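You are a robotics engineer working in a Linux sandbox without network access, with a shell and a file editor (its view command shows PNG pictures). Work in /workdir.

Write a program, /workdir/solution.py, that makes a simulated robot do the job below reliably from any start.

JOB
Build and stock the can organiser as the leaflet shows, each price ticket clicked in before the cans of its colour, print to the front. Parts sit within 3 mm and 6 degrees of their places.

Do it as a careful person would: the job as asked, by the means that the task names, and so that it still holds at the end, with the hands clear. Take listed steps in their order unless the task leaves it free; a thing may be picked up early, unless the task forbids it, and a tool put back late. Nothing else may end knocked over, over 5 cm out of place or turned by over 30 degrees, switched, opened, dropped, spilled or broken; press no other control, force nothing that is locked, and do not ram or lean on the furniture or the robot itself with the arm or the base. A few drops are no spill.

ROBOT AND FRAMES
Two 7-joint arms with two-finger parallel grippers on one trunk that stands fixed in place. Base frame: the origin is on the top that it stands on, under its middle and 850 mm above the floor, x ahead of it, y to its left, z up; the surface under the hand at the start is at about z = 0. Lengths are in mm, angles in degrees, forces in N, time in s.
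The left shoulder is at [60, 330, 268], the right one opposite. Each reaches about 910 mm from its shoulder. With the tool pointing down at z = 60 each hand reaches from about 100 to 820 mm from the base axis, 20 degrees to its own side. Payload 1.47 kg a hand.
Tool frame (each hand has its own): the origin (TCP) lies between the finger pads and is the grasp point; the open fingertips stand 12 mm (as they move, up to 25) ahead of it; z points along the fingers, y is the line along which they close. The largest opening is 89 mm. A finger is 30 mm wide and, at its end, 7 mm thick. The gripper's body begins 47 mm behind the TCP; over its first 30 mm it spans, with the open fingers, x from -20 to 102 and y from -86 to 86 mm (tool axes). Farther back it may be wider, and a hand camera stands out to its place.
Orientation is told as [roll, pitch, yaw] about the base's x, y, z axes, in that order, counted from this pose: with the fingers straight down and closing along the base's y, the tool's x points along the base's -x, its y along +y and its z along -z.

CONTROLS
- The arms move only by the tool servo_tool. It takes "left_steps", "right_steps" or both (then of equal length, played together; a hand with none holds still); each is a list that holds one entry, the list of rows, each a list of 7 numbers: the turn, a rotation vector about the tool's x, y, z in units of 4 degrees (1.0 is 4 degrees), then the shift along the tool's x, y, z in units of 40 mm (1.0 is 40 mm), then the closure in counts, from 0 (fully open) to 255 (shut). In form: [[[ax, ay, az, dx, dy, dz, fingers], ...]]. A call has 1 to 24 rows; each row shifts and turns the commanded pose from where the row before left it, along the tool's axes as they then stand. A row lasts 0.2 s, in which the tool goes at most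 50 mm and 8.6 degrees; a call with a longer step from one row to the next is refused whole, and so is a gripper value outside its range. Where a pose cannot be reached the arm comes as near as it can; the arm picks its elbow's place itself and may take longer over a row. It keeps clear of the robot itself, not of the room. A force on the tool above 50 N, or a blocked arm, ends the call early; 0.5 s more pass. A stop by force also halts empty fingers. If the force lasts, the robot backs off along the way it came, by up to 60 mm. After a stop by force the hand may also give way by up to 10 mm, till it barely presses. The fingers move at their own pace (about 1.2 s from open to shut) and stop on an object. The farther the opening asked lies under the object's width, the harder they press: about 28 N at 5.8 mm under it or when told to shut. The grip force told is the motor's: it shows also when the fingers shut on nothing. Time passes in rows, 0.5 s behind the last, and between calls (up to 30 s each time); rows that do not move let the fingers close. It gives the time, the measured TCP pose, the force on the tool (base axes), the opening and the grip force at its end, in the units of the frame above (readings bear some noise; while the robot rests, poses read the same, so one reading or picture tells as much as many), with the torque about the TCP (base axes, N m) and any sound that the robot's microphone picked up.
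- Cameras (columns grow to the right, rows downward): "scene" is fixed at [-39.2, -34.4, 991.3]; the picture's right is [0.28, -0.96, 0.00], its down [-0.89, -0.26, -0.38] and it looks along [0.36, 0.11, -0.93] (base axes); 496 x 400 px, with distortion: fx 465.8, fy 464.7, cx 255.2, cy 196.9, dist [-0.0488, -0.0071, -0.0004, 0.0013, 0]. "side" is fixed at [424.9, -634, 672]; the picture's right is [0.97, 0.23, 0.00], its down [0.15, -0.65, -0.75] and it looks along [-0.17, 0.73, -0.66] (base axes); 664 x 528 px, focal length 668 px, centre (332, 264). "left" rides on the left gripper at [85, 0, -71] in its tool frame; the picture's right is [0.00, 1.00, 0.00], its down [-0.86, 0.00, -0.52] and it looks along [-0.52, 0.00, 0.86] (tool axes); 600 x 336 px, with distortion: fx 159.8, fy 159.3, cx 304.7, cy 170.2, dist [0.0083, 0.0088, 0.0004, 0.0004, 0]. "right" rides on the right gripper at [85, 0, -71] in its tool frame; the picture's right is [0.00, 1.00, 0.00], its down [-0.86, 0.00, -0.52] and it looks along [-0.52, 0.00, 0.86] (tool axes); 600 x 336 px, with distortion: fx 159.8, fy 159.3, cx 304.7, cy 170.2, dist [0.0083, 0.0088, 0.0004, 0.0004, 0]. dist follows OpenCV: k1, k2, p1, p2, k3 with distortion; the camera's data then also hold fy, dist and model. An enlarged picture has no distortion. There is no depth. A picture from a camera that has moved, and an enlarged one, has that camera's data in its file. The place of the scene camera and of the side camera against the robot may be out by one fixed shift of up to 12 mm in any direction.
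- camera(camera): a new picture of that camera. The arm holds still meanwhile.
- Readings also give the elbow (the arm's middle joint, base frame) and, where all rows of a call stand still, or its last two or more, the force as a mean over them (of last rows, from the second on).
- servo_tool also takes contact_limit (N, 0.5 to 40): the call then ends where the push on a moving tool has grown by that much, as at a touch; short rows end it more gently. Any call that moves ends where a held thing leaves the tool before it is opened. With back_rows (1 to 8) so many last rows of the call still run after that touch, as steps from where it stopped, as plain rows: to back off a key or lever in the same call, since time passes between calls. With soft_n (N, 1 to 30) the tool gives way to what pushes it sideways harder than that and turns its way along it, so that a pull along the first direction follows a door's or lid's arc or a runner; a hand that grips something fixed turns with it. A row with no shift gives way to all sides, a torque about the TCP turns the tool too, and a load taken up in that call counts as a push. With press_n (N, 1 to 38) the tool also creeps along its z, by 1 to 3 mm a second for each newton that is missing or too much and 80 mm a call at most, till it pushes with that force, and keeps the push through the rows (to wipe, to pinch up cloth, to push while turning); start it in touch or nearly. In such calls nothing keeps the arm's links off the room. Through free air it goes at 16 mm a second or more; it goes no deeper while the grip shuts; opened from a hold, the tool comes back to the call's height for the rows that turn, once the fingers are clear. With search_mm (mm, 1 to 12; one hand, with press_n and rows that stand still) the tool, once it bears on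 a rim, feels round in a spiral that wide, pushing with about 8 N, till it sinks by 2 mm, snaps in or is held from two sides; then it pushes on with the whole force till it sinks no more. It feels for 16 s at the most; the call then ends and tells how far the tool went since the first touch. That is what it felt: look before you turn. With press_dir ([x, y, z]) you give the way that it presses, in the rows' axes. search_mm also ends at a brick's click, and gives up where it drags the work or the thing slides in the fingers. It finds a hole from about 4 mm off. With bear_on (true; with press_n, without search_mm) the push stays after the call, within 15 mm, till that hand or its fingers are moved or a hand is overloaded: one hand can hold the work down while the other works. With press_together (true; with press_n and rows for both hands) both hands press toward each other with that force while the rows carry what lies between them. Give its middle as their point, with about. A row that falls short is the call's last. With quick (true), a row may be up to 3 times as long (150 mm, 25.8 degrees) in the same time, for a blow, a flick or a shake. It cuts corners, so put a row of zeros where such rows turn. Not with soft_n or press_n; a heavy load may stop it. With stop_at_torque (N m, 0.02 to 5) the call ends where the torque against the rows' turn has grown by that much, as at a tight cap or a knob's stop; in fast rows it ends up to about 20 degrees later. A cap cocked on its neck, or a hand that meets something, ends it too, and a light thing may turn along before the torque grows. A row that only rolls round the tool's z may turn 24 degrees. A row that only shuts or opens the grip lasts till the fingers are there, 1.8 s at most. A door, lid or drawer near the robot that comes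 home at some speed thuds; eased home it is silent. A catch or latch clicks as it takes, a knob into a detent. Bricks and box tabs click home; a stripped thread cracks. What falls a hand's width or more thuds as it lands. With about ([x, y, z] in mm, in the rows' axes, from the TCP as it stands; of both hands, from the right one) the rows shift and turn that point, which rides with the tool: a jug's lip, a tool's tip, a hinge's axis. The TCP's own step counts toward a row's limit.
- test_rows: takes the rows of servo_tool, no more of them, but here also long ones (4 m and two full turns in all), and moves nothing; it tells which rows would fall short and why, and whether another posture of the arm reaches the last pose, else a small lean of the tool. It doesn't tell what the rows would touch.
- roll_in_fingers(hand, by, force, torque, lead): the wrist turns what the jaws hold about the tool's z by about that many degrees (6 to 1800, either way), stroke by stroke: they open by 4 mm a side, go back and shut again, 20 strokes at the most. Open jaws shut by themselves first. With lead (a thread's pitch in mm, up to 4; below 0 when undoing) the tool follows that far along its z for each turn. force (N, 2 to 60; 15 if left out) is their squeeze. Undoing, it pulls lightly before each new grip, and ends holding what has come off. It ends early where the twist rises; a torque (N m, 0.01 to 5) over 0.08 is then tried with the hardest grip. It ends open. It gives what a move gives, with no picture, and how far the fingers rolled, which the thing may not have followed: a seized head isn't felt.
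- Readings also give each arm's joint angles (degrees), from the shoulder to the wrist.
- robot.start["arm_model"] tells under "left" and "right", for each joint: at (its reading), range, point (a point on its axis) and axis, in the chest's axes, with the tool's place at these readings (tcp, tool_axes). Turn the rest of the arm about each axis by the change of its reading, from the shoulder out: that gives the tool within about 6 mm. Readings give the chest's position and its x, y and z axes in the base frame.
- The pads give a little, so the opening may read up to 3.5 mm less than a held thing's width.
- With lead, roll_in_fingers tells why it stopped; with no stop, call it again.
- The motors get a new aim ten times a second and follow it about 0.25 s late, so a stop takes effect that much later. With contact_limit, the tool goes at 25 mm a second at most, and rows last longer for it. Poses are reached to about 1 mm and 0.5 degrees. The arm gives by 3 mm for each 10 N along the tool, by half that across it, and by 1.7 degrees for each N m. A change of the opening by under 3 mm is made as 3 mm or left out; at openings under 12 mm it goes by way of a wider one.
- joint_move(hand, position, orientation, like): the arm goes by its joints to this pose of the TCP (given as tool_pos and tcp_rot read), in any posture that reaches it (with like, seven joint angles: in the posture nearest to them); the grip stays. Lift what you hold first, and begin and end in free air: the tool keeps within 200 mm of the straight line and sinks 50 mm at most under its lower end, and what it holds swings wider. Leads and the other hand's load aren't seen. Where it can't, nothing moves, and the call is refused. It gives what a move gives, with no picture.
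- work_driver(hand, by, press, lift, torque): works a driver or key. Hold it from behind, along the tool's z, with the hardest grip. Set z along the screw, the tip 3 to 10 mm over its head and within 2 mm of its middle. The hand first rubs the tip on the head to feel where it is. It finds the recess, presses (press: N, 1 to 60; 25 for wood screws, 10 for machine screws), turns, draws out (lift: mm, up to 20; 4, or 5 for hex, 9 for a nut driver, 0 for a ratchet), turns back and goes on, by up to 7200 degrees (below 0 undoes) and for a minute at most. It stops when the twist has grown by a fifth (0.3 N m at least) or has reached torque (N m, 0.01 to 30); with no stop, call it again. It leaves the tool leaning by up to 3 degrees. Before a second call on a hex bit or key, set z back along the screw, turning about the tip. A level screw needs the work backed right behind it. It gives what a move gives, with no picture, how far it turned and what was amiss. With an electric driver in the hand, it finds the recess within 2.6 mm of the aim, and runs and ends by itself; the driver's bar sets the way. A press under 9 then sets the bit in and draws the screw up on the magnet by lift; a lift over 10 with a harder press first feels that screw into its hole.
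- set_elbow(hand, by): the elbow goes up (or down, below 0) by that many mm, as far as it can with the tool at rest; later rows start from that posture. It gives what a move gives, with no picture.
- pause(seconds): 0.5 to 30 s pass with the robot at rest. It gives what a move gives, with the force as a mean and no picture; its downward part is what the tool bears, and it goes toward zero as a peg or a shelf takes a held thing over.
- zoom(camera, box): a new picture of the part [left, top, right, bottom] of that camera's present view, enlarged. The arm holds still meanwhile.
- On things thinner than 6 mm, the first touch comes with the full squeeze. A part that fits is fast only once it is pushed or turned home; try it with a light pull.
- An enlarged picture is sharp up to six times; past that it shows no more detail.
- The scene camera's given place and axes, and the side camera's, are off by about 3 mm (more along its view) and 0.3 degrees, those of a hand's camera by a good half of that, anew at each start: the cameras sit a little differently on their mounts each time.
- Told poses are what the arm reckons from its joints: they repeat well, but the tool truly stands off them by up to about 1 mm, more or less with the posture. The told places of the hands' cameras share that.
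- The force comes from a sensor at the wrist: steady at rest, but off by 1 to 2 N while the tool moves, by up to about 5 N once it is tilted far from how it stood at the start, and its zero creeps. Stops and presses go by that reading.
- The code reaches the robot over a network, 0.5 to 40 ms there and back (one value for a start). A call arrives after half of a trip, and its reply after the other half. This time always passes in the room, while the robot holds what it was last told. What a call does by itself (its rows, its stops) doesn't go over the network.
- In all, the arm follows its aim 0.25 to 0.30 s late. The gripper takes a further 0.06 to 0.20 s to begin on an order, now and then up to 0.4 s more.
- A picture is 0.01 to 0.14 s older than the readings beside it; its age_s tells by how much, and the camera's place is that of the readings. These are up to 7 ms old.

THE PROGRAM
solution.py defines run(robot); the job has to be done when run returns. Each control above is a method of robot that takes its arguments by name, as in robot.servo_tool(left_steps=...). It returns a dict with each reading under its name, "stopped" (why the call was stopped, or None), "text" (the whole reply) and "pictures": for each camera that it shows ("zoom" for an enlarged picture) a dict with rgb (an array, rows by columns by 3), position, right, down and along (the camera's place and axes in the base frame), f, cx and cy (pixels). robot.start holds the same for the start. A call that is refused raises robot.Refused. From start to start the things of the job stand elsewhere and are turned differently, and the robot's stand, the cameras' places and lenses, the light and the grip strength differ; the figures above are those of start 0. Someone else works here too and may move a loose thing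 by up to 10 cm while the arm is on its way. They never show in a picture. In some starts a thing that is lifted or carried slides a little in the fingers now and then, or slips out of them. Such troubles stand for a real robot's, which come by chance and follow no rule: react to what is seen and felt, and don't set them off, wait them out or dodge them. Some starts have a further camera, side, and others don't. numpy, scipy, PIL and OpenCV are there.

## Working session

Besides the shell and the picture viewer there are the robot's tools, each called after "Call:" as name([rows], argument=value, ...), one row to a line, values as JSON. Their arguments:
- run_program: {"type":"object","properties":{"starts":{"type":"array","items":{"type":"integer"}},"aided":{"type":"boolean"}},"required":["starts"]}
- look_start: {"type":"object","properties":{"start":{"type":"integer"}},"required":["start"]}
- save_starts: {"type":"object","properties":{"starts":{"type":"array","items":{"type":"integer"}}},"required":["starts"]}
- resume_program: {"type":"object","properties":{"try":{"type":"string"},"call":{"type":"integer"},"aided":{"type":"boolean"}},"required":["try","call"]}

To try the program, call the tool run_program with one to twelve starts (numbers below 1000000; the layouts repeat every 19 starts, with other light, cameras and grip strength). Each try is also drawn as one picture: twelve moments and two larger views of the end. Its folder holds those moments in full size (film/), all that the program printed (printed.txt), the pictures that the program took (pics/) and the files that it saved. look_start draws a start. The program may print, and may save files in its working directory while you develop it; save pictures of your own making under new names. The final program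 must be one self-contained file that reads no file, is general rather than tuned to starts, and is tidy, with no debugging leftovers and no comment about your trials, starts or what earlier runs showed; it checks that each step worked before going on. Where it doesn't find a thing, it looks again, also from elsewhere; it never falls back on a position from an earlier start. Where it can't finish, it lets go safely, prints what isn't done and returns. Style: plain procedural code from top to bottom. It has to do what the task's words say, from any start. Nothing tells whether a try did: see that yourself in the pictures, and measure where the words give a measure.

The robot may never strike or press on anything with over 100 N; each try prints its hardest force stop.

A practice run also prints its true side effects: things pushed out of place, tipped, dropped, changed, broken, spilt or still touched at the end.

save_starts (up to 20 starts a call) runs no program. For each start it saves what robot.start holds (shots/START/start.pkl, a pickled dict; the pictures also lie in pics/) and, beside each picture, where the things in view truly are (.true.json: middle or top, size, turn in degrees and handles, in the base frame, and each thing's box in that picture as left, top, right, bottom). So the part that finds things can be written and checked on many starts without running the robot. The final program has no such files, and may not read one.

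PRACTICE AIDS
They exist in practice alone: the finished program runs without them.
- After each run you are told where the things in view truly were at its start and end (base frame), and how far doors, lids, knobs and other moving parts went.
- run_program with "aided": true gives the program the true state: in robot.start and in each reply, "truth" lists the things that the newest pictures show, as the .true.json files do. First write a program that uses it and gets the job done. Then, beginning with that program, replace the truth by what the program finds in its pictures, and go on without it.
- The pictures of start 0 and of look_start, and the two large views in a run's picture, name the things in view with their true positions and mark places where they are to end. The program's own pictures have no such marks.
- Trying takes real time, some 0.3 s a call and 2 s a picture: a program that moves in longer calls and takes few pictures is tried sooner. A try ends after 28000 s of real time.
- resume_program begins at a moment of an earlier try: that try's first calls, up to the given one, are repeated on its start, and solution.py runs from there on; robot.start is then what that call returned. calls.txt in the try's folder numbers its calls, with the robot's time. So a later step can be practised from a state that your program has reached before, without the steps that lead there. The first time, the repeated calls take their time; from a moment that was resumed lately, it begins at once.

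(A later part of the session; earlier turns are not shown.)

```bash
cd /workdir && cat src/d_see.py
```

```text
# ---------------------------------------------------------------------------------------------
# Seeing

# How far a thing may be out, along and about its own axes: one that stands level, and a fallen can.
LEVEL, ROUND = (9, 9, 0, 0, 0, 9), (6, 6, 6, 12, 12, 0)


def camera_pose(picture):
    pose = shift(*picture["position"])
    pose[:3, :3] = np.transpose([picture["right"], picture["down"], picture["along"]])
    return pose


def as_view(picture, correction):
    """A picture with its colour cast and exposure evened out, and the camera that took it."""
    image = picture["rgb"].astype(np.float32)
    pixels = image.reshape(-1, 3)[::7] + 1
    cast = np.median(pixels / pixels.mean(1, keepdims=True), 0)
    image = image / cast
    return SimpleNamespace(image=(image / np.median(pixels.mean(1))).astype(np.float32),
                           pose=camera_pose(picture) @ correction, f=picture["f"],
                           centre=np.array([picture["cx"], picture["cy"]]), covers=[])


def project(view, points):
    seen = transform(inverse(view.pose), points)
    return seen[..., :2] / np.maximum(seen[..., 2:], 1e-3) * view.f + view.centre


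def sample(image, pixels):
    """The image's values at these places (rows by columns by 2), NaN outside of it."""
    pixels = np.clip(pixels, -99, 9999).astype(np.float32)
    return cv2.remap(image, pixels[..., 0], pixels[..., 1], cv2.INTER_LINEAR,
                     borderMode=cv2.BORDER_CONSTANT, borderValue=(np.nan,) * 3)


def hidden(view, points):
    """Which points have something known between them and the camera."""
    covered = np.zeros(len(points), bool)
    for item in view.covers:
        size = item.half + (item.radius, item.radius, 0)
        start = transform(item.inward, points)
        way = transform(item.inward, [view.pose[:3, 3]]) - start + 1e-9
        a, b = (-size - start) / way, (size - start) / way
        enter, leave = np.minimum(a, b).max(1), np.maximum(a, b).min(1)
        if item.radius > 0:
            pace = np.linalg.norm(way[:, :2], axis=1)
            nearest = -(start * way)[:, :2].sum(1) / pace ** 2
            miss = np.linalg.norm((start + nearest[:, None] * way)[:, :2], axis=1)
            chord = np.sqrt(np.maximum(item.radius ** 2 - miss ** 2, 0)) / pace
            enter, leave = np.maximum(enter, nearest - chord), np.minimum(leave, nearest + chord)
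        covered |= (np.maximum(enter, 0.01) < leave) & (enter < 1)
    return covered


def edge_points(corners, colour, spacing):
    """Points along a closed outline: each row holds the place, the direction, and the colour inside."""
    rows = []
    for a, b in zip(corners, np.roll(corners, -1, 0)):
        length = np.linalg.norm(b - a)
        count = int(max(length / spacing, 3))
        for share in (np.arange(count) + 1) / (count + 1):
            rows.append([*(a + share * (b - a)), *((b - a) / length), *TINTS[colour]])
    return np.array(rows)


def silhouette(view, pose, corners, colour, spacing):
    """Edge points round a convex body as this view shows it, in the body's frame."""
    pixels = project(view, transform(pose, corners)).astype(np.float32)
    hull = cv2.convexHull(pixels, clockwise=False, returnPoints=False)[:, 0]
    return edge_points(corners[hull], colour, spacing)


def rectangle(width, depth, z=0.0):
    """Corners in the order that the edge points of an outline seen from above need."""
    return np.array([(-1, -1, 0), (-1, 1, 0), (1, 1, 0), (1, -1, 0)]) * (width / 2, depth / 2, 0) + (0, 0, z)


def facing(view, pose):
    """How squarely the camera faces the front of a part, from -1 (its back) to 1."""
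    sight = transform(inverse(pose), [view.pose[:3, 3]])[0]
    return -sight[1] / np.linalg.norm(sight)


def can_edges(view, pose, colour):
    """Edge points round as much of a fallen can's sleeve and of its bare ends as this view shows."""
    x, y, _ = transform(inverse(pose), [view.pose[:3, 3]])[0]
    half_round = np.arccos(min(SIZES["can"][0] / 2 / np.hypot(x, y), 0.9))
    angles = np.arctan2(y, x) + np.linspace(half_round, -half_round, 6)
    foot, heel, hem, shoulder, neck, rim = (
        np.c_[radius * np.cos(angles), radius * np.sin(angles), np.full(6, z)] for z, radius in CAN_RINGS)
    sleeve = edge_points(np.r_[hem, shoulder[-1:], neck[::-1], shoulder[:1]], colour, 4)
    whole = edge_points(np.r_[foot, heel[-1:], rim[::-1], heel[:1]], "white", 4)
    return np.r_[sleeve, whole[(whole[:, 2] < heel[0, 2]) | (whole[:, 2] == rim[0, 2])]]


def part_edges(view, pose, kind, colour):
    """Edge points round a part, with its tabs if it has fallen, and round its label."""
    if kind == "can":
        return can_edges(view, pose, colour)
    width, thickness, height = SIZES[kind]
    cut = CORNER_CUTS[kind]
    corners = np.r_[rectangle(width, thickness), rectangle(width, thickness, height - cut),
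                    rectangle(width - 2 * cut, thickness, height)]
    edges = silhouette(view, pose, corners, colour, 4)
    for tab in TABS[kind] if pose[2, 2] < 0.8 else ():
        corners = np.r_[rectangle(TAB_WIDTH, 4), rectangle(TAB_WIDTH, 4, -TAB_DEPTH)] + (tab, 0, 0)
        edges = np.r_[edges, silhouette(view, pose, corners, colour, 3)]
        edges = edges[(np.abs(edges[:, 0] - tab) > TAB_WIDTH / 2 + 1) | (np.abs(edges[:, 2]) > 0.5)]
    if kind == "ticket" and facing(view, pose) > 0.15:
        return np.r_[edges, edge_points(LABEL, "white", 3)]
    return edges


def base_edges(view, pose, slots):
    body = np.r_[rectangle(*BASE_SIZE[:2]), rectangle(*BASE_SIZE[:2], -BASE_SIZE[2])]
    rows = [edge_points(transform(slot, rectangle(*SLOT_SIZE)), "black", 5) for slot in slots]
    return np.concatenate([silhouette(view, pose, body, "black", 10)] + rows)


def measure_edges(view, pose, edges, reach):
    """Find each edge point in the picture, up to so many mm from where the pose puts it.

    Returns the points that are in view, their normals in the picture, where they were found
    along these normals, and how distinct they are.
    """
    points = transform(pose, edges[:, :3])
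    pixels = project(view, points)
    along = project(view, transform(pose, edges[:, :3] + edges[:, 3:6])) - pixels
    along /= np.linalg.norm(along, axis=1, keepdims=True) + 1e-9
    normals = along[:, ::-1] * (1, -1)
    scale = view.f / np.linalg.norm(pose[:3, 3] - view.pose[:3, 3])
    span = max(reach * scale, 2.0)
    offsets = np.arange(-np.ceil(span) - 2, np.ceil(span) + 2.1, 0.5)
    lines = pixels[:, None] + offsets[:, None] * normals[:, None]
    colours = sum(sample(view.image, lines + side * along[:, None]) for side in (-1, 0, 1)) / 3
    tint = (colours * edges[:, None, 6:]).sum(2)
    usable = np.isfinite(tint).all(1) & ~hidden(view, points)
    if not usable.any():
        return edges[:0, :3], normals[:0], offsets[:0], offsets[:0]
    tint, brightness = tint[usable], colours[usable].mean(2)
    fall = cv2.GaussianBlur(tint[:, :-4] - tint[:, 4:], (5, 1), 1)
    offsets, rows = offsets[2:-2], np.arange(len(fall))
    best = np.argmax((fall * (1 - 0.5 * (offsets / offsets[-1]) ** 2))[:, 1:-1], 1) + 1
    before, peak, after = fall[rows, best - 1], fall[rows, best], fall[rows, best + 1]
    fine = np.clip(0.5 * (before - after) / np.minimum(before - 2 * peak + after, -1e-6), -1, 1)
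    found = (pixels * normals).sum(1)[usable] + offsets[best] + 0.5 * fine
    contrast = peak / (brightness[rows, best + 2] + 0.15)
    return edges[usable, :3], normals[usable], found, np.clip((contrast - 0.04) / 0.12, 0, 1)


def edge_errors(view, pose, measured):
    points, normals, found, _ = measured
    return (project(view, transform(pose, points)) * normals).sum(1) - found


def fit_pose(views, pose, edges_of, doubt=LEVEL, reaches=(5, 2.5, 1.2)):
    """Shift and turn a pose until the edges lie on those in the pictures.

    The doubt says how far the pose may be out along and about each of its own axes.
    Returns the pose and the share of the edge points in view that agree with it.
    """
    scale = np.mean([view.f / np.linalg.norm(pose[:3, 3] - view.pose[:3, 3]) for view in views])
    values, fitted = np.zeros(7), pose

    def errors_at(trial):
        return np.concatenate([edge_errors(view, trial, some) for view, some in zip(views, measured)])

    def residuals(trial):
        # The last unknown is how much blur and glare make the outline swell.
        errors = errors_at(pose @ nudge(trial[:6] * doubt)) / scale + 0.6 * np.tanh(trial[6] / 2)
        return np.r_[np.arcsinh(errors * 8 / reach) * reach / 8 * weights, 0.7 * trial]

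    for reach in reaches:
        measured = [measure_edges(view, fitted, edges_of(view, fitted), reach) for view in views]
        weights = np.concatenate([some[3] for some in measured])
        if weights.sum() < 8:
            return pose, 0.0
        values = least_squares(residuals, values).x
        fitted = pose @ nudge(values[:6] * doubt)
    return fitted, np.mean((np.abs(errors_at(fitted)) < max(0.7 * scale, 0.8)) & (weights > 0.2))


def camera_correction(views, base, slots):
    """How a camera sits on its mount, from views of the base between which the hand has turned."""
    values = np.zeros(12)
    told = [view.pose for view in views]
    for reach in (6, 3, 1.2):
        pose = base @ nudge(values[6:])
        measured = [measure_edges(view, pose, base_edges(view, pose, slots), reach) for view in views]

        def residuals(trial):
            errors = [trial * (0.3, 0.3, 0.3, 3, 3, 3, 0, 0, 3, 3, 3, 0)]
            for view, start, some in zip(views, told, measured):
                view.pose = start @ nudge(trial[:6])
                errors.append(edge_errors(view, base @ nudge(trial[6:]), some) * some[3])
            return np.concatenate(errors)

        values = least_squares(residuals, values, loss="soft_l1", f_scale=reach / 4).x
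    return nudge(values[:6])


def carried(pose, edges):
    return np.c_[transform(pose, edges[:, :3]), edges[:, 3:6] @ pose[:3, :3].T, edges[:, 6:]]


def top_edges(kind, colour):
    """Edge points round the top face of a plate or ticket."""
    width, thickness, height = SIZES[kind]
    return edge_points(rectangle(width - 2 * CORNER_CUTS[kind], thickness, height), colour, 3)


def rim_edges(radii):
    """Edge points on circles round the lid of a can."""
    return np.array([(radius * np.cos(angle), radius * np.sin(angle), SIZES["can"][2],
                      np.sin(angle), -np.cos(angle), 0, *TINTS["white"])
                     for radius in radii for angle in np.radians(np.arange(0, 360, 3))])


def search(view, edges, middle, radius, yaws=(0,), count=1, grain=2.0, lines=False):
    """The upright poses round a middle at which these level edges match the picture best, with scores.

    With lines, it does not matter which side of an edge is the brighter one.
    """
    def directions(x, y):
        return np.stack([x * x - y * y, 2 * x * y] if lines else [x, y], -1)

    extent = int(np.linalg.norm(edges[:, :2], axis=1).max() / grain) + 2
    span = int(radius / grain)
    grid = np.arange(-span - extent, span + extent + 1) * grain
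    plane = np.dstack([*np.meshgrid(grid, grid), np.zeros((len(grid),) * 2)]) + middle
    blur = max(0.3 * grain * view.f / np.linalg.norm(view.pose[:3, 3] - middle), 0.7)
    smooth = cv2.GaussianBlur(view.image, (0, 0), blur)
    layers = []
    for level in np.unique(edges[:, [2, 6, 7, 8]], axis=0):
        colours = sample(smooth, project(view, plane + (0, 0, level[0])))
        tint = (colours @ level[1:]).astype(np.float32)
        x, y = cv2.Sobel(tint, -1, 1, 0) / 4, cv2.Sobel(tint, -1, 0, 1) / 4
        size = np.hypot(x, y) + (0.04 + 0.1 * colours.mean(2)) * (0.25 if lines else 1)
        slope = np.nan_to_num(directions(x / size, y / size))
        layers.append((slope, edges[(edges[:, [2, 6, 7, 8]] == level).all(1)]))
    scores = np.zeros((len(yaws), 2 * span + 1, 2 * span + 1), np.float32)
    for score, yaw in zip(scores, yaws):
        for slope, some in layers:
            some = carried(turn("z", yaw), some)
            columns, rows = np.round(some[:, :2].T / grain).astype(int) + extent
            stencil = np.zeros((2 * extent + 1, 2 * extent + 1, 2), np.float32)
            np.add.at(stencil, (rows, columns), directions(some[:, 4], -some[:, 3]))
            score += cv2.matchTemplate(slope, stencil, cv2.TM_CCORR) / len(edges)
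    best, found = scores.max(0), []
    for _ in range(count):
        row, column = np.unravel_index(np.argmax(best), best.shape)
        place = middle + grain * np.array([column - span, row - span, 0])
        found.append((upright(*place, yaws[np.argmax(scores[:, row, column])]), best[row, column]))
        best[max(row - 12, 0):row + 13, max(column - 12, 0):column + 13] = -1
    return found


def fit_can(view, pose, reach=6):
    """Find a standing can by its lid, whose pull tab also tells how it is turned. Returns pose and score."""
    rim = rim_edges(RIM_RADII)
    lid = np.r_[rim, edge_points(rectangle(*PULL_TAB[0]) + PULL_TAB[1], "white", 0.2)]
    (pose, _), = search(view, rim, pose[:3, 3], reach, grain=0.4, lines=True)
    (pose, _), = search(view, lid, pose[:3, 3], 3, np.arange(0, 360, 4), grain=0.6, lines=True)
    return search(view, lid, pose[:3, 3], 1.3, yaw_of(pose) + np.arange(-4, 5), grain=0.3, lines=True)[0]


def surface_colours(view, pose, points, normals):
    """The colours at those points of a body's surface that face the camera."""
    world = transform(pose, points)
    sight = view.pose[:3, 3] - world
    in_front = (sight * (normals @ pose[:3, :3].T)).sum(1) > 0.12 * np.linalg.norm(sight, axis=1)
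    colours = sample(view.image, project(view, world)[None])[0]
    return colours[in_front & np.isfinite(colours).all(1) & ~hidden(view, world)]


def ring_colours(view, pose, heights):
    """The colours round a can at these heights, as far as the view shows them."""
    rows = np.array([(r * np.cos(a), r * np.sin(a), z, np.cos(a), np.sin(a), 0.5 * (z > 100))
                     for z, r in zip(heights, np.interp(heights, (97, 103), (26.5, 25.3)))
                     for a in np.radians(np.arange(0, 360, 6))])
    return surface_colours(view, pose, rows[:, :3], rows[:, 3:])


def warmth(colours):
    return (colours[:, 0] - colours[:, 2]) / (colours.sum(1) + 0.3)


def colour_name(colours):
    """Which of the lanes' colours most of these are, or None if they are too few."""
    if len(colours) < 15:
        return None
    typical = np.median(warmth(colours))
    return "orange" if typical > 0.12 else "blue" if typical < -0.1 else "black"


def can_colour(view, pose):
    """The colour of a standing can's shoulder and side, or None if it is none of the three."""
    colours = ring_colours(view, pose, (103, 97, 88, 78, 68))
    if len(colours) < 15:
        return None
    low, high = np.percentile(warmth(colours), (30, 70))
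    view.note = (round(low, 2), round(high, 2), round(np.percentile(colours.mean(1), 30), 2), len(colours))  # DEV
    if high > 0.12:
        return "orange"
    if low < -0.08:
        return "blue"
    return "black" if np.percentile(colours.mean(1), 30) < 0.6 else None


def ticket_colour(view, pose):
    """The colour of a ticket's top, or None if that is hidden."""
    top = np.array([(x, y, SIZES["ticket"][2]) for x in range(-18, 19, 2) for y in (-1, 0, 1)])
    return colour_name(surface_colours(view, pose, top, np.tile((0, 0, 1), (len(top), 1))))


def shows_print(view, pose):
    """Whether the face of a ticket that the camera sees bears the white price label."""
    side = -np.sign(facing(view, pose))
    points = np.array([(x, 4 * side, z) for x in range(-18, 19, 2) for z in range(8, 25, 2)])
    top = np.array([(x, 0, SIZES["ticket"][2]) for x in range(-18, 19, 2)])
    face = surface_colours(view, pose, points, np.tile((0, side, 0), (len(points), 1)))
    edge = surface_colours(view, pose, top, np.tile((0, 0, 1), (len(top), 1)))
    if len(face) < 30 or len(edge) < 5 or abs(facing(view, pose)) < 0.15:
        return None
    view.note = (np.percentile(face.min(1), 70), np.median(edge.min(1)))  # DEV
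    return np.percentile(face.min(1), 70) > 1.5 * np.median(edge.min(1))


def covered_by(view, parts):
    """The same view, in which these parts are known to hide what lies behind them."""
    blocks = [part_block(part, -3 if part.kind == "can" else -1) for part in parts]
    return imagine(view, covers=view.covers + blocks)


def look(cell, camera, pose=None, size=None):
    """An enlarged view that takes in a box standing on a pose, or else all that the camera sees."""
    lens = cell.robot.start["pictures"][camera]
    frame = np.array(lens["rgb"].shape[1::-1])
    low, high = np.zeros(2), frame
    if camera in HANDS:
        call(cell, "pause", seconds=0.5)
    if pose is not None:
        mount = tool_pose(cell, camera) @ cell.mounts[camera] if camera in HANDS else camera_pose(lens)
        sight = SimpleNamespace(pose=mount, f=lens["f"], centre=(lens["cx"], lens["cy"]))
        corners = transform(pose, np.r_[rectangle(*size[:2]), rectangle(*size)])
        pixels = np.clip(project(sight, corners), 0, frame)
        half = max(np.max(np.ptp(pixels, axis=0) / frame), 0.17) * frame / 2
        middle = np.clip((pixels.min(0) + pixels.max(0)) / 2, half, frame - half)
        low, high = middle - half, middle + half
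    reply = call(cell, "zoom", camera=camera, box=[int(value) for value in (*low, *high)])
    view = as_view(reply["pictures"]["zoom"], cell.corrections.get(camera, np.eye(4)))
    view.calibrated = camera in cell.corrections
    for hand in HANDS:
        tool, gap = tool_pose(cell, hand), reading(cell, hand, "finger_gap")
        view.covers += [block(tool @ shift(0, side * (gap / 2 + 8), -50), (30, 15, 50 + fingertip(gap)))
                        for side in (-1, 1)] + [block(tool @ shift(z=-200), (44, 120, 160))]
    return covered_by(view, cell.parts)


def group_edges(view, pose, members):
    """Edge points of several parts, each given with its pose in the frame of the group."""
    return np.concatenate([np.zeros((0, 9))] + [
        carried(local, part_edges(view, pose @ local, part.kind, part.colour)) for part, local in members])


def empty_slots(cell):
    taken = [part.step for part in cell.parts]
    return [seat_pose(np.eye(4), step) @ shift(tab)
            for step, (kind, *_) in enumerate(LEAFLET) if step not in taken for tab in TABS[kind]]


def fit_base(cell, view, pose, reaches=(5, 2.5, 1.2)):
    """Fit the base, with the plates that stand in it."""
    members = [(part, seat_pose(np.eye(4), part.step)) for part in cell.parts
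               if part.step is not None and part.kind != "can"]

    def edges_of(_, trial):
        return np.r_[base_edges(view, trial, empty_slots(cell)), group_edges(view, trial, members)]

    level = upright(*pose[:2, 3], BASE_SIZE[2], yaw_of(pose))
    pose, _ = fit_pose([view], level, edges_of, reaches=reaches[:2])
    # Until a camera has been calibrated, it may be out along its line of sight.
    pose, share = fit_pose([view], pose, edges_of, (9, 9, 0 if view.calibrated else 1.5, 0, 0, 9), reaches[1:])
    return upright(*pose[:2, 3], BASE_SIZE[2], yaw_of(pose)), share


def fit_parts(view, pose, parts, doubt=LEVEL, reaches=(5, 2.5, 1.2)):
    """Fit parts that keep their places to each other. Returns the move that does it, and the share."""
    members = [(part, inverse(pose) @ part.pose) for part in parts]
    fitted, share = fit_pose([view], pose, lambda _, trial: group_edges(view, trial, members), doubt, reaches)
    return fitted @ inverse(pose), share


def fit_freely(views, part, pose, reaches, doubt=(6, 6, 6, 12, 12, 12)):
    """Fit a part that may lie in any way to several views. Returns the pose and the share."""
    middle = shift(z=SIZES[part.kind][2] / 2)

    def edges_of(view, trial):
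        return carried(inverse(middle), part_edges(view, trial @ inverse(middle), part.kind, part.colour))

    fitted, share = fit_pose(views, pose @ middle, edges_of, doubt, reaches)
    return fitted @ inverse(middle), share


def slope_field(views, colour, twins, axes):
    """At each point of a grid, the way in which the views show the colour to grow, leaving out its twins."""
    grid = np.stack(np.meshgrid(*axes, indexing="ij"), -1)
    field = np.zeros(grid.shape, np.float32)
    for view in views:
        image = cv2.GaussianBlur(view.image, (0, 0), 1.5)
        for twin in twins:
            width, thickness, height = np.add(SIZES[twin.kind], (3, 3, 1.5))
            corners = transform(twin.pose, np.r_[rectangle(width, thickness), rectangle(width, thickness, height)])
            cv2.fillConvexPoly(image, cv2.convexHull(project(view, corners).astype(np.int32)), (np.nan,) * 3)
        colours = sample(image, project(view, grid).reshape(len(grid), -1, 2)).reshape(grid.shape)
        tint = colours @ TINTS[colour]
        slope = np.stack(np.gradient(tint if colour == "black" else np.maximum(tint, 0)), -1)
        size = np.linalg.norm(slope, axis=3) + 0.02 + 0.05 * colours.mean(3)
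        field += np.nan_to_num(slope / size[..., None]) / len(views)
    return field


def search_freely(views, part, twins, middle, radius=130, grain=2.5):
    """Poses round a middle at which the outline of a plate or ticket, lying in any way, matches the views."""
    low = np.r_[middle[:2] - radius, -5]
    axes = [np.arange(start, start + span, grain) for start, span in zip(low, (2 * radius, 2 * radius, 115))]
    sharp = slope_field(views, part.colour, twins, axes)
    fields = {blur: gaussian_filter(sharp, np.array([blur, blur, blur, 0]) / grain) for blur in (4, 3, 2, 1.4, 1)}
    centre = shift(z=SIZES[part.kind][2] / 2)
    edges = carried(inverse(centre), edge_points(profile(part.kind), part.colour, SIZES[part.kind][0] / 7))
    inward = np.cross(edges[:, 3:6], (0, 1, 0))
    rng, found = np.random.default_rng(0), []

    def scores(poses, field):
        places = np.clip((transform(poses, edges[:, :3]) - low) / grain + 0.5, 0, np.subtract(field.shape[:3], 1))
        slopes = field[tuple(np.moveaxis(places.astype(int), 2, 0))]
        return ((slopes @ poses[:, :3, :3]) * inward).sum(2).mean(1)

    def scatter(count, distance, degrees):
        moves = np.tile(np.eye(4), (count, 1, 1))
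        moves[:, :3, :3] = Rotation.from_rotvec(np.radians(rng.normal(0, degrees, (count, 3)))).as_matrix()
        moves[:, :3, 3] = rng.normal(0, distance, (count, 3))
        return moves

    # Many random poses for each way to lie: flat, on its side or head, anyhow, or high up. The best are improved.
    for lie, spread, highest in ((turn("x", 90), 9, 22), (turn("y", 90), 1, 18), (turn("y", 180), 1, 18),
                                 (np.eye(4), 150, 22), (turn("x", 90), 14, 80)):
        poses = np.array([turn("z", yaw) @ lie for yaw in range(360)])[rng.integers(0, 360, 70000)]
        poses = poses @ scatter(len(poses), 0, spread)
        poses[:, 2, 3] = rng.uniform(0, highest, len(poses)) - transform(poses, edges[:, :3])[..., 2].min(1)
        poses[:, :2, 3] = middle[:2] + rng.uniform(-radius, radius, (len(poses), 2)) * 0.85
        for count, (blur, field) in zip((1800, 800, 300, 150, 100), fields.items()):
            poses = poses[np.argsort(-scores(poses, field))[:count]]
            for _ in range(5):
                trials = np.tile(poses, (5, 1, 1)) @ scatter(5 * count, 0.6 * blur, min(1.6 * blur, spread))
                trials = np.r_[poses, trials]
                poses = trials[scores(trials, field).reshape(6, count).argmax(0) * count + np.arange(count)]
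        enough = len(found) + 3
        for pose in poses[np.argsort(-scores(poses, sharp))]:
            distinct = all(apart(pose, item)[0] > 6 or pose[:3, 2] @ item[:3, 2] < 0.96 for item in found)
            found += [pose] * (distinct and len(found) < enough)
    return [pose @ inverse(centre) for pose in found]


def is_clear(cell, part):
    """Whether the middle of a part's top is well away from all that is known."""
    top = transform(part.pose, [(0, 0, SIZES[part.kind][2])])
    return gaps(obstacles(cell), top[None], np.zeros(1)).min() > 16


def is_vacant(cell, kind, pose):
    """Whether a part at this pose would lie outside of the furniture and the known parts."""
    width, thickness, height = SIZES[kind]
    points = list(product(np.linspace(-0.4, 0.4, 5) * width, (0,), np.linspace(0.2, 0.8, 3) * height))
    blocks = furniture_blocks(cell, -thickness) + [part_block(part) for part in cell.parts]
    room = gaps(blocks, transform(pose, points)[:, None], np.zeros(1))
    return np.median(room.min(1)) > 2.5


def spot_part(cell, views, part, middle):
    """The pose in which these views show a plate or ticket round a middle, however it lies, or None."""
    poses = search_freely(views, part, [item for item in cell.parts if item.colour == part.colour], middle)
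    for view, z in zip(views, (CARRIER_TOP, CARRIER_TOP + TAB_DEPTH) * 2):
        standing = search(view, top_edges(part.kind, part.colour), np.r_[middle[:2], z], 130, range(0, 180, 3), 5)
        poses += [pose for pose, _ in standing if all(apart(pose, item.pose)[0] > 22 for item in cell.parts)][:2]
    spins = (0, 180) if part.kind == "ticket" else (0,)
    fits = [fit_freely(views, part, pose @ turn("z", spin), (2, 1.2))
            for pose in poses + [part.pose] if is_vacant(cell, part.kind, pose) for spin in spins]
    fits.sort(key=lambda fit: -fit[1])
    fits += [fit_freely(views, part, pose, (5, 2.5, 1.2)) for pose in [fit[0] for fit in fits[:4]] + [part.pose]]
    pose, share = max((fit for fit in fits if is_vacant(cell, part.kind, fit[0])),
                      key=lambda fit: fit[1], default=(part.pose, 0))
    log(cell, "spotted", part.kind, part.colour, pose, share, "tilt", np.degrees(np.arccos(pose[2, 2])), truth(cell, part, pose), [fit[1] for fit in fits])  # DEV
    return pose if share > 0.48 else None


def may_be_can(cell, views, colour, pose):
    """Whether a fallen can has room at this pose, and the views show a sleeve of its colour there."""
    foot, sleeve = (np.concatenate([ring_colours(view, pose, heights) for view in views])
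                    for heights in ((11, 14), (22, 36, 44, 52, 60)))
    ground = obstacles(imagine(cell, anchor=None, parts=[]))
    sunk = gaps(ground, transform(pose[None], [(0, 0, SIZES["can"][2] / 2)]), np.zeros(1)).min() < 10
    if sunk or colour_name(sleeve) != colour or not is_vacant(cell, "can", pose):
        return False
    # An empty lane looks much like a black can, but for the bright foot.
    return colour != "black" or len(foot) > 15 and np.median(foot.min(1)) > 1.8 * np.median(sleeve.min(1))


def spot_fallen_can(cell, views, part, middle):
    """The pose in which these views show a can that lies or leans round a middle, or None."""
    centre = shift(z=(CAN_RINGS[2][0] + CAN_RINGS[4][0]) / 2)
    lie = turn("y", 90) @ inverse(centre)
    edges = carried(lie, can_edges(SimpleNamespace(pose=shift(z=1e4)), lie, part.colour))
    edges[:, 2] = 22 * (edges[:, 2] > 11)
    fits = [(pose @ lie, score) for view, z in product(views, (27, 43, 65, 95))
            for pose, score in search(view, edges, np.r_[middle[:2], z], 130, range(0, 360, 8), 3, grain=3)]

    def best(count):
        likely = [fit for fit in fits if may_be_can(cell, views, part.colour, fit[0])]
        return sorted(likely, key=lambda fit: -fit[1])[:count]

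    # The likeliest poses are improved, at last also with the two ends changed over.
    for count, ways, reaches in ((24, (0,), (8, 4, 2)), (5, (0, 180), (6, 3, 1.5)), (2, (0, 180), (3, 1.2))):
        fits = [fit_freely(views, part, pose @ centre @ turn("y", way) @ inverse(centre), reaches, ROUND)
                for pose, _ in best(count) for way in ways]
    fits = best(2)  # DEV
    log(cell, "fallen can", part.colour, [(middle_of(imagine(part, pose=pose)), tilt_of(pose), share, truth(cell, part, pose), [can_colour(view, pose) for view in views]) for pose, share in fits], verbose=True)  # DEV
    cell.last_fits = fits  # DEV
    return next((pose for pose, share in best(1) if share > 0.47), None)


def spot_can(cell, views, part, middle):
    """The pose in which these views show a can round a middle, standing or fallen, or None."""
    rim, best, highest = rim_edges(RIM_RADII[::2]), None, 0.35
    for view, z in product(views[:2], (0, CARRIER_TOP)):
        for pose, _ in search(view, rim, np.r_[middle[:2], z], 130, count=8, grain=1.5, lines=True):
            colours = [can_colour(some, pose) for some in views]
            if colours.count(part.colour) > 1 and is_clear(cell, imagine(part, pose=pose)):
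                score = np.mean([search(some, rim, pose[:3, 3], 2, grain=1, lines=True)[0][1] for some in views])
                log(cell, "can spotted", pose, score, colours, verbose=True)  # DEV
                if score > highest:
                    best, highest = pose, score
    if best is None:
        return spot_fallen_can(cell, views, part, middle)
    # A can that has its lid on top but could not be gripped may lean against something.
    top = shift(z=SIZES["can"][2])
    starts = [best @ top @ turn("yz", (20, yaw)) @ inverse(top) for yaw in range(0, 360, 45) if part.misses]
    fits = [fit_freely(views, part, pose, (8, 4, 2, 1.2), ROUND) for pose in starts + [best]]
    pose, _ = max(fits, key=lambda fit: fit[1])
    log(cell, "can lean", [(tilt_of(fit[0]), fit[1]) for fit in fits])  # DEV
    return pose if starts and tilt_of(pose) > 8 else best
```

```bash
cd /workdir && sed -n 1,400p src/e_job.py
```

```text
# ---------------------------------------------------------------------------------------------
# Finding the things

def new_part(kind, colour, pose):
    return SimpleNamespace(kind=kind, colour=colour, pose=pose, step=None, misses=0, stuck=0)


def move_base(cell, pose):
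    """Note a new pose of the base, and of all that stands in it."""
    for part in cell.parts:
        if part.step is not None:
            part.pose = pose @ inverse(cell.base) @ part.pose
    cell.base = pose


def views_over(cell, point, size, height=330, ahead=30):
    """Views from above of a place, one after the other, each from elsewhere."""
    hands = [hand for hand in HANDS if not cell.held[other(hand)]]
    for hand in sorted(hands, key=lambda name: np.linalg.norm(point - SHOULDERS[name])):
        for side in (0, 180, 90, -90):
            poses = [upright(*point[:2], height, side + yaw) @ shift(ahead + x) @ DOWN
                     for yaw in (0, 30, -30) for x in (0, -30, 40)]
            if hover(cell, hand, poses):
                yield hand, look(cell, hand, shift(*point), size)


def find_rack(cell):
    """Find the rack with the plates. It also tells where the furniture stands."""
    slots = [(kind, colour, upright(x, y, 0, yaw)) for kind, colour, x, y, yaw in RACK_SLOTS]
    edges = np.concatenate([carried(slot, top_edges(kind, colour)) for kind, colour, slot in slots])
    middle = np.array([330, 380, CARRIER_TOP])
    for camera in ("right", "left", "scene"):
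        view = look(cell, camera, shift(*middle), (420, 600, 60))
        for pose, _ in search(view, edges, middle, 200, np.arange(-12, 13, 2), 2):
            parts = [new_part(kind, colour, pose @ slot) for kind, colour, slot in slots]
            move, share = fit_parts(covered_by(view, parts), pose, parts)
            log(cell, "rack", camera, move @ pose, share)  # DEV
            if share > 0.5:
                cell.parts += [new_part(part.kind, part.colour, move @ part.pose) for part in parts]
                cell.carriers["rack"] = move @ pose @ shift(z=-CARRIER_TOP)
                cell.anchor = cell.carriers["rack"][:3, 3]
                return
    raise RuntimeError("the rack with the plates was not found")


def spot_base(cell, view, middle, radius):
    """Look for the base in one view, however it is turned. Returns whether it was there."""
    slots = [edge_points(transform(slot, rectangle(*SLOT_SIZE)), "black", 4) for slot in empty_slots(cell)]
    built = [part for part in cell.parts if part.step is not None]
    tops = [carried(seat_pose(np.eye(4), part.step), top_edges(part.kind, part.colour))
            for part in built if part.kind != "can"]
    edges = np.concatenate([edge_points(rectangle(*BASE_SIZE[:2]), "black", 8)] + slots + tops)
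    fits = []
    for pose, _ in search(view, edges, middle, radius, np.arange(0, 360, 2), 3):
        moved = [imagine(part, pose=seat_pose(pose, part.step)) for part in built]
        fits.append(fit_base(cell, covered_by(view, moved), pose))
    pose, share = max(fits, key=lambda fit: fit[1])
    log(cell, "base spotted", pose, [fit[1] for fit in fits])  # DEV
    if share > 0.55:
        move_base(cell, pose)
    return share > 0.55


def find_base(cell):
    middle = cell.anchor + (-20, -250, 0) if cell.base is None else cell.base[:3, 3] * (1, 1, 0)
    middle, size = middle + (0, 0, BASE_SIZE[2]), (400, 400, 0)
    if not spot_base(cell, look(cell, cell.active, shift(*middle), size), middle, 150):
        if not any(spot_base(cell, view, middle, 170) for _, view in views_over(cell, middle, size)):
            raise RuntimeError("the base was not found")


def calibrate(cell, hand):
    """Learn how a hand's camera sits on its mount, from two views of the base."""
    views, yaws = [], np.arange(0, 360, 30)
    for _ in range(4):
        poses = [upright(*cell.base[:2, 3], 200, yaw) @ shift(out) @ DOWN for yaw in yaws for out in (20, -20)]
        if not hover(cell, hand, poses):
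            break
        view = look(cell, hand, cell.base, (*BASE_SIZE[:2], 0))
        pose, share = fit_base(cell, view, cell.base, (9, 3, 1.2))
        log(cell, "calibration view", hand, pose, share)  # DEV
        if share < 0.6 or views and apart(pose, cell.base)[0] > 8:
            views = []
            find_base(cell)
            continue
        move_base(cell, pose)
        views.append(view)
        if len(views) == 2:
            cell.corrections[hand] = camera_correction(views, cell.base, empty_slots(cell))
            log(cell, "correction", cell.corrections[hand][:3, 3], apart(np.eye(4), cell.corrections[hand])[1])  # DEV
            return
        now = yaw_of(tool_pose(cell, hand) @ DOWN)
        yaws = [yaw for yaw in range(0, 360, 30) if abs(wrapped(yaw - now)) > 110]


def missing(cell, kind):
    """The colours of the parts of a kind whose whereabouts are not known."""
    colours = [step[1] for step in LEAFLET if step[0] == kind]
    for part in cell.parts:
        if part.kind == kind:
            colours.remove(part.colour)
    return colours


def confirm(cell, hand, part):
    """Zoom in on a place where a can or ticket seems to stand, and note it if one does."""
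    width, _, height = SIZES[part.kind]
    if not is_clear(cell, part):
        return
    view = look(cell, hand, part.pose, (width + 20, width + 20, height))
    if part.kind == "can":
        part.pose, score = fit_can(view, part.pose)
        found, colour = score > 0.26, can_colour(view, part.pose)
    else:
        move, score = fit_parts(view, part.pose, [part])
        part.pose = move @ part.pose
        found, colour = score > 0.55, ticket_colour(view, part.pose)
    log(cell, "  confirm", part.kind, part.colour, part.pose, score, colour, getattr(view, "note", None))  # DEV
    if found and is_clear(cell, part) and colour in missing(cell, part.kind) and part.colour in (colour, None):
        cell.parts.append(new_part(part.kind, colour, part.pose))


def find_stock(cell):
    """Find the cans and tickets whose whereabouts are not known."""
    middle = cell.anchor + TRAY_FROM_RACK + (0, 0, CARRIER_TOP)
    row = middle + (TICKET_ROW, 0, 0)
    for hand, view in views_over(cell, middle + (0, 0, 50), (270, 270, 0)):
        for pose, score in search(view, rim_edges(RIM_RADII[::2]), middle, 220, count=10, grain=1.5, lines=True):
            if missing(cell, "can") and score > 0.3:
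                confirm(cell, hand, new_part("can", None, pose))
        for colour in missing(cell, "ticket"):
            # The shadow of another ticket can pass for the black one, so that is looked for last.
            if colour == "black" and len(missing(cell, "ticket")) > 1:
                continue
            in_row = [part.pose @ shift(side * TICKET_PITCH) for part in cell.parts for side in (1, -1)
                      if part.kind == "ticket" and part.step is None and colour == "black"]
            spotted = search(view, top_edges("ticket", colour), row, 130, np.arange(-180, 0, 4), 3)
            for pose in in_row + [pose for pose, _ in spotted]:
                if colour in missing(cell, "ticket"):
                    confirm(cell, hand, new_part("ticket", colour, pose))
        if len(cell.parts) == len(LEAFLET):
            tickets = np.array([part.pose for part in cell.parts if part.kind == "ticket"])
            x, y = np.median(tickets[:, :2, 3], 0)
            cell.carriers["tray"] = upright(x, y, 0, np.median(yaw_of(tickets)) + 90) @ shift(-TICKET_ROW)
            return
    raise RuntimeError("not all cans and tickets were found")


def survey(cell):
    """Find all the things of the job, and calibrate both hand cameras."""
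    raised = cell.aim["right"].copy()
    raised[[0, 2], 3] = 380, 370
    servo(cell, "right", (raised, 45))
    find_rack(cell)
    cell.rest = {hand: rest_posture(cell, hand) for hand in HANDS}
    find_base(cell)
    calibrate(cell, "right")
    find_stock(cell)
    calibrate(cell, "left")


def follow_carrier(cell, view, part, radius=0):
    """Note how the rack or the tray that a part came in has moved, by what still stands in it."""
    name = "rack" if part.kind in PLATES else "tray"
    carrier = cell.carriers[name]
    group = [item for item in cell.parts if item.step is None and is_over(carrier, middle_of(item))]
    members = [item for item in group if item.kind != "can" and stands(item)]
    if not members or not is_over(carrier, middle_of(part)):
        return
    middle = shift(*np.mean([item.pose[:2, 3] for item in members], 0), CARRIER_TOP)
    move, share = fit_parts(view, middle, members)
    if share < 0.6 and radius:
        tops = [carried(levelled(inverse(middle) @ item.pose), top_edges(item.kind, item.colour))
                for item in members]
        (pose, _), = search(view, np.concatenate(tops), middle[:3, 3], radius, range(-60, 61, 2))
        moved = [new_part(item.kind, item.colour, pose @ inverse(middle) @ item.pose) for item in members]
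        move, share = fit_parts(covered_by(imagine(view, covers=[]), moved), pose, moved)
        move = move @ pose @ inverse(middle)
    log(cell, "  carrier", apart(move @ middle, middle), share, verbose=not radius)  # DEV
    if share > 0.5:
        for item in [item for item in group if item is not part] + [part]:
            item.pose = move @ item.pose
        cell.vacated = [(kind, move @ slot if is_over(carrier, slot[:3, 3]) else slot)
                        for kind, slot in cell.vacated]
        cell.carriers[name] = move @ carrier


def find_again(cell, part, last=None):
    """Look from several sides for a part that has gone from its place, or fell on its way from there."""
    log(cell, "LOST", part.kind, part.colour, part.pose, last, cell.heard)  # DEV
    cell.parts = [item for item in cell.parts if item is not part]
    if last is None:
        for _, view in islice(views_over(cell, part.pose[:3, 3], (440, 440, 60)), 1):
            follow_carrier(cell, view, part, 130)
    first = part.pose[:2, 3]
    last = first if last is None else last[:2]
    places = list(np.linspace(last, first, int(np.ceil(np.linalg.norm(last - first) / 150)) + 1))
    everywhere = product(np.linspace(110, cell.anchor[0] + 190, 4), cell.anchor[1] + np.linspace(100, -650, 6))
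    spot, level, height = (spot_can, 110, 330) if part.kind == "can" else (spot_part, CARRIER_TOP, 240)
    for place in places + sorted(everywhere, key=lambda other_place: np.linalg.norm(other_place - last)):
        middle = np.r_[place, level]
        views = [view for _, view in islice(views_over(cell, middle, (260, 260, 40), height, -30), 4)]
        pose = spot(cell, views, part, middle) if len(views) > 1 else None
        if pose is not None:
            part.pose = pose
            cell.parts.append(part)
            return
    raise RuntimeError(f"a {part.colour} {part.kind} was not found again")


def measure_part(view, part):
    """Where a view shows a part that is about where it should be, or None."""
    if not stands(part):
        pose, share = fit_freely([view], part, part.pose, (2.5, 1.2), (1, 1, 1, 0.5, 0.5, 0.5))
        view.share = share  # DEV
        return pose if share > 0.45 else None
    if part.kind == "can":
        pose, share = fit_can(view, part.pose)
        view.share = share  # DEV
        return pose if share > 0.28 else None
    # A plate may lean either way in its slot.
    fits = [fit_freely([view], part, levelled(part.pose) @ turn("x", lean), (5, 2.5, 1.2), (9, 9, 0, 3, 0, 9))
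            for lean in ((0,) if part.kind == "ticket" else (0, 4.5, -4.5))]
    pose, share = fits[0] if fits[0][1] > 0.9 else max(fits, key=lambda fit: fit[1])
    view.share = share  # DEV
    return pose if share > (0.55 if apart(pose, part.pose)[0] < 6 else 0.85) else None


def see_part(cell, part):
    """Measure a part afresh from above. Returns whether it is still about where it was."""
    width, _, height = SIZES[part.kind]
    depth = 150 if "stop" in part.kind and stands(part) and part.step is None else 60
    view = look(cell, cell.active, part.pose, (width + 30, depth, height))
    if part.kind in PLATES and stands(part) and part.step is None:
        follow_carrier(cell, view, part)
    pose = measure_part(view, part)
    log(cell, "  seen", pose, view.share, pose is not None and apart(pose, part.pose), pose is not None and tilt_of(pose), truth(cell, part, pose))  # DEV
    if pose is None:
        return False
    part.pose = pose
    if part.kind == "ticket" and shows_print(view, pose) not in (facing(view, pose) > 0, None):
        part.pose = pose @ turn("z", 180)
        log(cell, "PRINT FLIPPED")  # DEV
    return True


def see_load(cell, hand):
    """Measure how a part that is pinched by two edges sits in the fingers, since it may have swung there."""
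    held, tool = cell.held[hand], tool_pose(cell, hand)
    part, pinch = held.part, tool @ shift(z=fingertip(held.width) - 4)
    view = look(imagine(cell, parts=[]), hand, part.pose @ shift(z=-20), np.add(SIZES[part.kind], (20, 60, 30)))
    fits = []
    for angle in sorted(range(-60, 61, 10), key=abs):
        swung = imagine(part, pose=pinch @ turn("y", angle) @ inverse(pinch) @ part.pose)
        move, share = fit_parts(view, pinch, [swung], (4, 0.5, 2, 1, 6, 2))
        fits.append((move @ swung.pose, share - 0.1 * bool(angle)))
    pose, share = max(fits, key=lambda fit: fit[1])
    log(cell, "  in hand", apart(pose, part.pose), share, "was", truth(cell, part), "now", truth(cell, part, pose), tilt_of(part.pose), tilt_of(pose), [fit[1] for fit in fits])  # DEV
    if share > 0.55:
        part.pose, held.in_hand = pose, inverse(tool) @ pose


def see_base(cell):
    """Measure the base afresh from above. Returns whether it is still about where it was."""
    view = look(cell, cell.active, cell.base, (*BASE_SIZE[:2], 60))
    pose, share = fit_base(cell, view, cell.base)
    log(cell, "  base", pose, "moved", apart(pose, cell.base), share, verbose=share > 0.6)  # DEV
    if share > 0.45:
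        move_base(cell, pose)
    return share > 0.45


# ---------------------------------------------------------------------------------------------
# Handling one part

def shut_on(cell, hand, width):
    """Shut the fingers. Returns whether they have met something of this width."""
    # The fingertips advance as they close, so they go all the way only once they have met it.
    for gap in (width - 9, 0):
        set_fingers(cell, hand, gap)
        log(cell, "  grip", reading(cell, hand, "finger_gap"), reading(cell, hand, "contact_force"), verbose=True)  # DEV
        if abs(reading(cell, hand, "finger_gap") - width) > (2.5 if width < 9 else 4):
            return False
    return True


def come_down(cell, hand, goal, clear, beyond):
    """Come down to a pose, feeling the way over the last stretch and a little beyond.

    Returns how far short of the pose that ended, or None if the arm could not follow.
    """
    way = way_in(goal)
    near = shift(*way * clear) @ goal
    height = max(cell.aim[hand][2, 3] - near[2, 3], 0)
    caution = {} if cell.margins == MARGINS[0] else {"contact_limit": 15}
    stopped = (servo(cell, hand, (shift(z=height) @ near, 20), (near, 35), **caution)
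               or servo(cell, hand, (shift(*way * -beyond) @ goal, 4), contact_limit=7))
    if not stopped and apart(tool_pose(cell, hand), cell.aim[hand])[0] > 3 + beyond:
        log(cell, "FELL SHORT", tool_pose(cell, hand), cell.aim[hand])  # DEV
        return None
    return (tool_pose(cell, hand) - goal)[:3, 3] @ way


def rise(cell, hand, height, way=(0, 0, 1)):
    start = cell.aim[hand]
    clear = shift(*np.multiply(way, 14)) @ start
    return servo(cell, hand, (clear, 7), (shift(z=height - 14) @ clear, 35))


def press_down(cell, hand, rows, **options):
    down = tool_pose(cell, hand)[:3, :3].T @ (0, 0, -1)
    stopped = servo_rows(cell, hand, np.zeros((rows, 6)), press_dir=down.tolist(), **options)
    cell.aim[hand] = tool_pose(cell, hand)
    log(cell, "   pressed", options, cell.aim[hand][:3, 3], reading(cell, hand, "contact_force"), cell.heard)  # DEV
    return stopped or ""


def approach(cell, plan, gap):
    """Bring a hand over a part and measure that afresh. Returns whether the plan still fits it."""
    part, before = plan.part, plan.part.pose
    take_turn(cell, plan.hand)
    set_fingers(cell, plan.hand, gap)
    if not arrive(cell, plan.hand, plan.posture):
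        return False
    # A fallen part has just been seen from several sides, and may be hidden from this one.
    if not see_part(cell, part) and stands(part):
        if part.step is None:
            find_again(cell, part)
        else:
            find_base(cell)
        return False
    turned = apart(before, part.pose)[1]
    if part.kind != "can" or not stands(part):
        return turned < 15
    # A can may be gripped however it is turned, but its label is worth one new plan.
    plan.grasp = turn("z", yaw_of(before) - yaw_of(part.pose)) @ plan.grasp
    part.misses += int(turned > 7)
    return turned <= 7 or part.misses > 1


def drag(cell, plan):
    """Push or draw a fallen part along with the shut fingertips, and see where it lies then."""
    hand, part, press = plan.hand, plan.part, plan.stroke.press
    if not approach(cell, plan, 0):
        return
    over, before = cell.aim[hand], middle_of(part)
    goal = grasp_frame(part) @ plan.grasp if press else shift(z=-carry_height(cell, part)) @ over
    above = come_down(cell, hand, goal, 30, 15 if press else 0)
    start = tool_pose(cell, hand)
    log(cell, "  on the part", above, reading(cell, hand, "contact_force"))  # DEV
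    if above is not None and above < 20 and press:
        press_down(cell, hand, 5, press_n=press, bear_on=True)
        for pose in [shift(*spot) @ cell.aim[hand] for spot in plan.stroke.path[1:]]:
            if np.linalg.norm(reading(cell, hand, "contact_force")[:2]) < press:
                servo(cell, hand, (pose, 2), press_n=press, press_dir=(-start[2, :3]).tolist(), bear_on=True)
    elif above is not None and above < 2:
        servo(cell, hand, (shift(*plan.stroke.path[-1]) @ cell.aim[hand], 4), contact_limit=7)
    end = cell.aim[hand] = tool_pose(cell, hand)
    log(cell, "  dragged", (end - start)[:3, 3], reading(cell, hand, "contact_force"))  # DEV
    rise(cell, hand, over[2, 3] - end[2, 3])
    servo(cell, hand, (over, 35))
    find_again(cell, part, before + (end - start)[:3, 3])
    part.misses = 0
    if np.linalg.norm(middle_of(part) - before) < 10:
        cell.failed[hand] += list(postures(hand, over))
        part.stuck += 1


def grip(cell, plan):
    """Take hold of a part. Returns whether the fingers have it."""
    hand, part, width = plan.hand, plan.part, grip_width(plan.part.kind, plan.grasp)
    if not approach(cell, plan, open_gap(width)):
        return False
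    over, goal = cell.aim[hand], grasp_frame(part) @ plan.grasp
    # To pinch a fallen part by its edges, the fingertips first feel for the ground beside it.
    by_edges = width > 9 and part.kind != "can" and not stands(part)
    above = come_down(cell, hand, goal, 36, 6 * by_edges)
    log(cell, "  reached", above, reading(cell, hand, "contact_force"), verbose=stands(part))  # DEV
    if above is not None and above < 3:
        if by_edges:
            servo(cell, hand, (shift(*way_in(goal) * 1.2) @ tool_pose(cell, hand), 3))
        if shut_on(cell, hand, width):
            missed = (inverse(goal) @ tool_pose(cell, hand))[:3, 3] * (1, 0, 1)
            cell.held[hand], part.misses = held_part(part, plan.grasp @ shift(*missed)), 0
            return True
    log(cell, "GRIP FAILED", above, tool_pose(cell, hand), reading(cell, hand, "finger_gap"))  # DEV
    set_fingers(cell, hand, open_gap(width))
    rise(cell, hand, over[2, 3] - cell.aim[hand][2, 3], way_in(goal))
    part.misses += 1
    if not stands(part) or part.misses > 2 and part.step is None:
        cell.failed[hand] += list(postures(hand, over))
        find_again(cell, part, middle_of(part))
    elif above is None:
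        cell.failed[hand].append(plan.posture)
    return False


def let_go(cell, hand):
```

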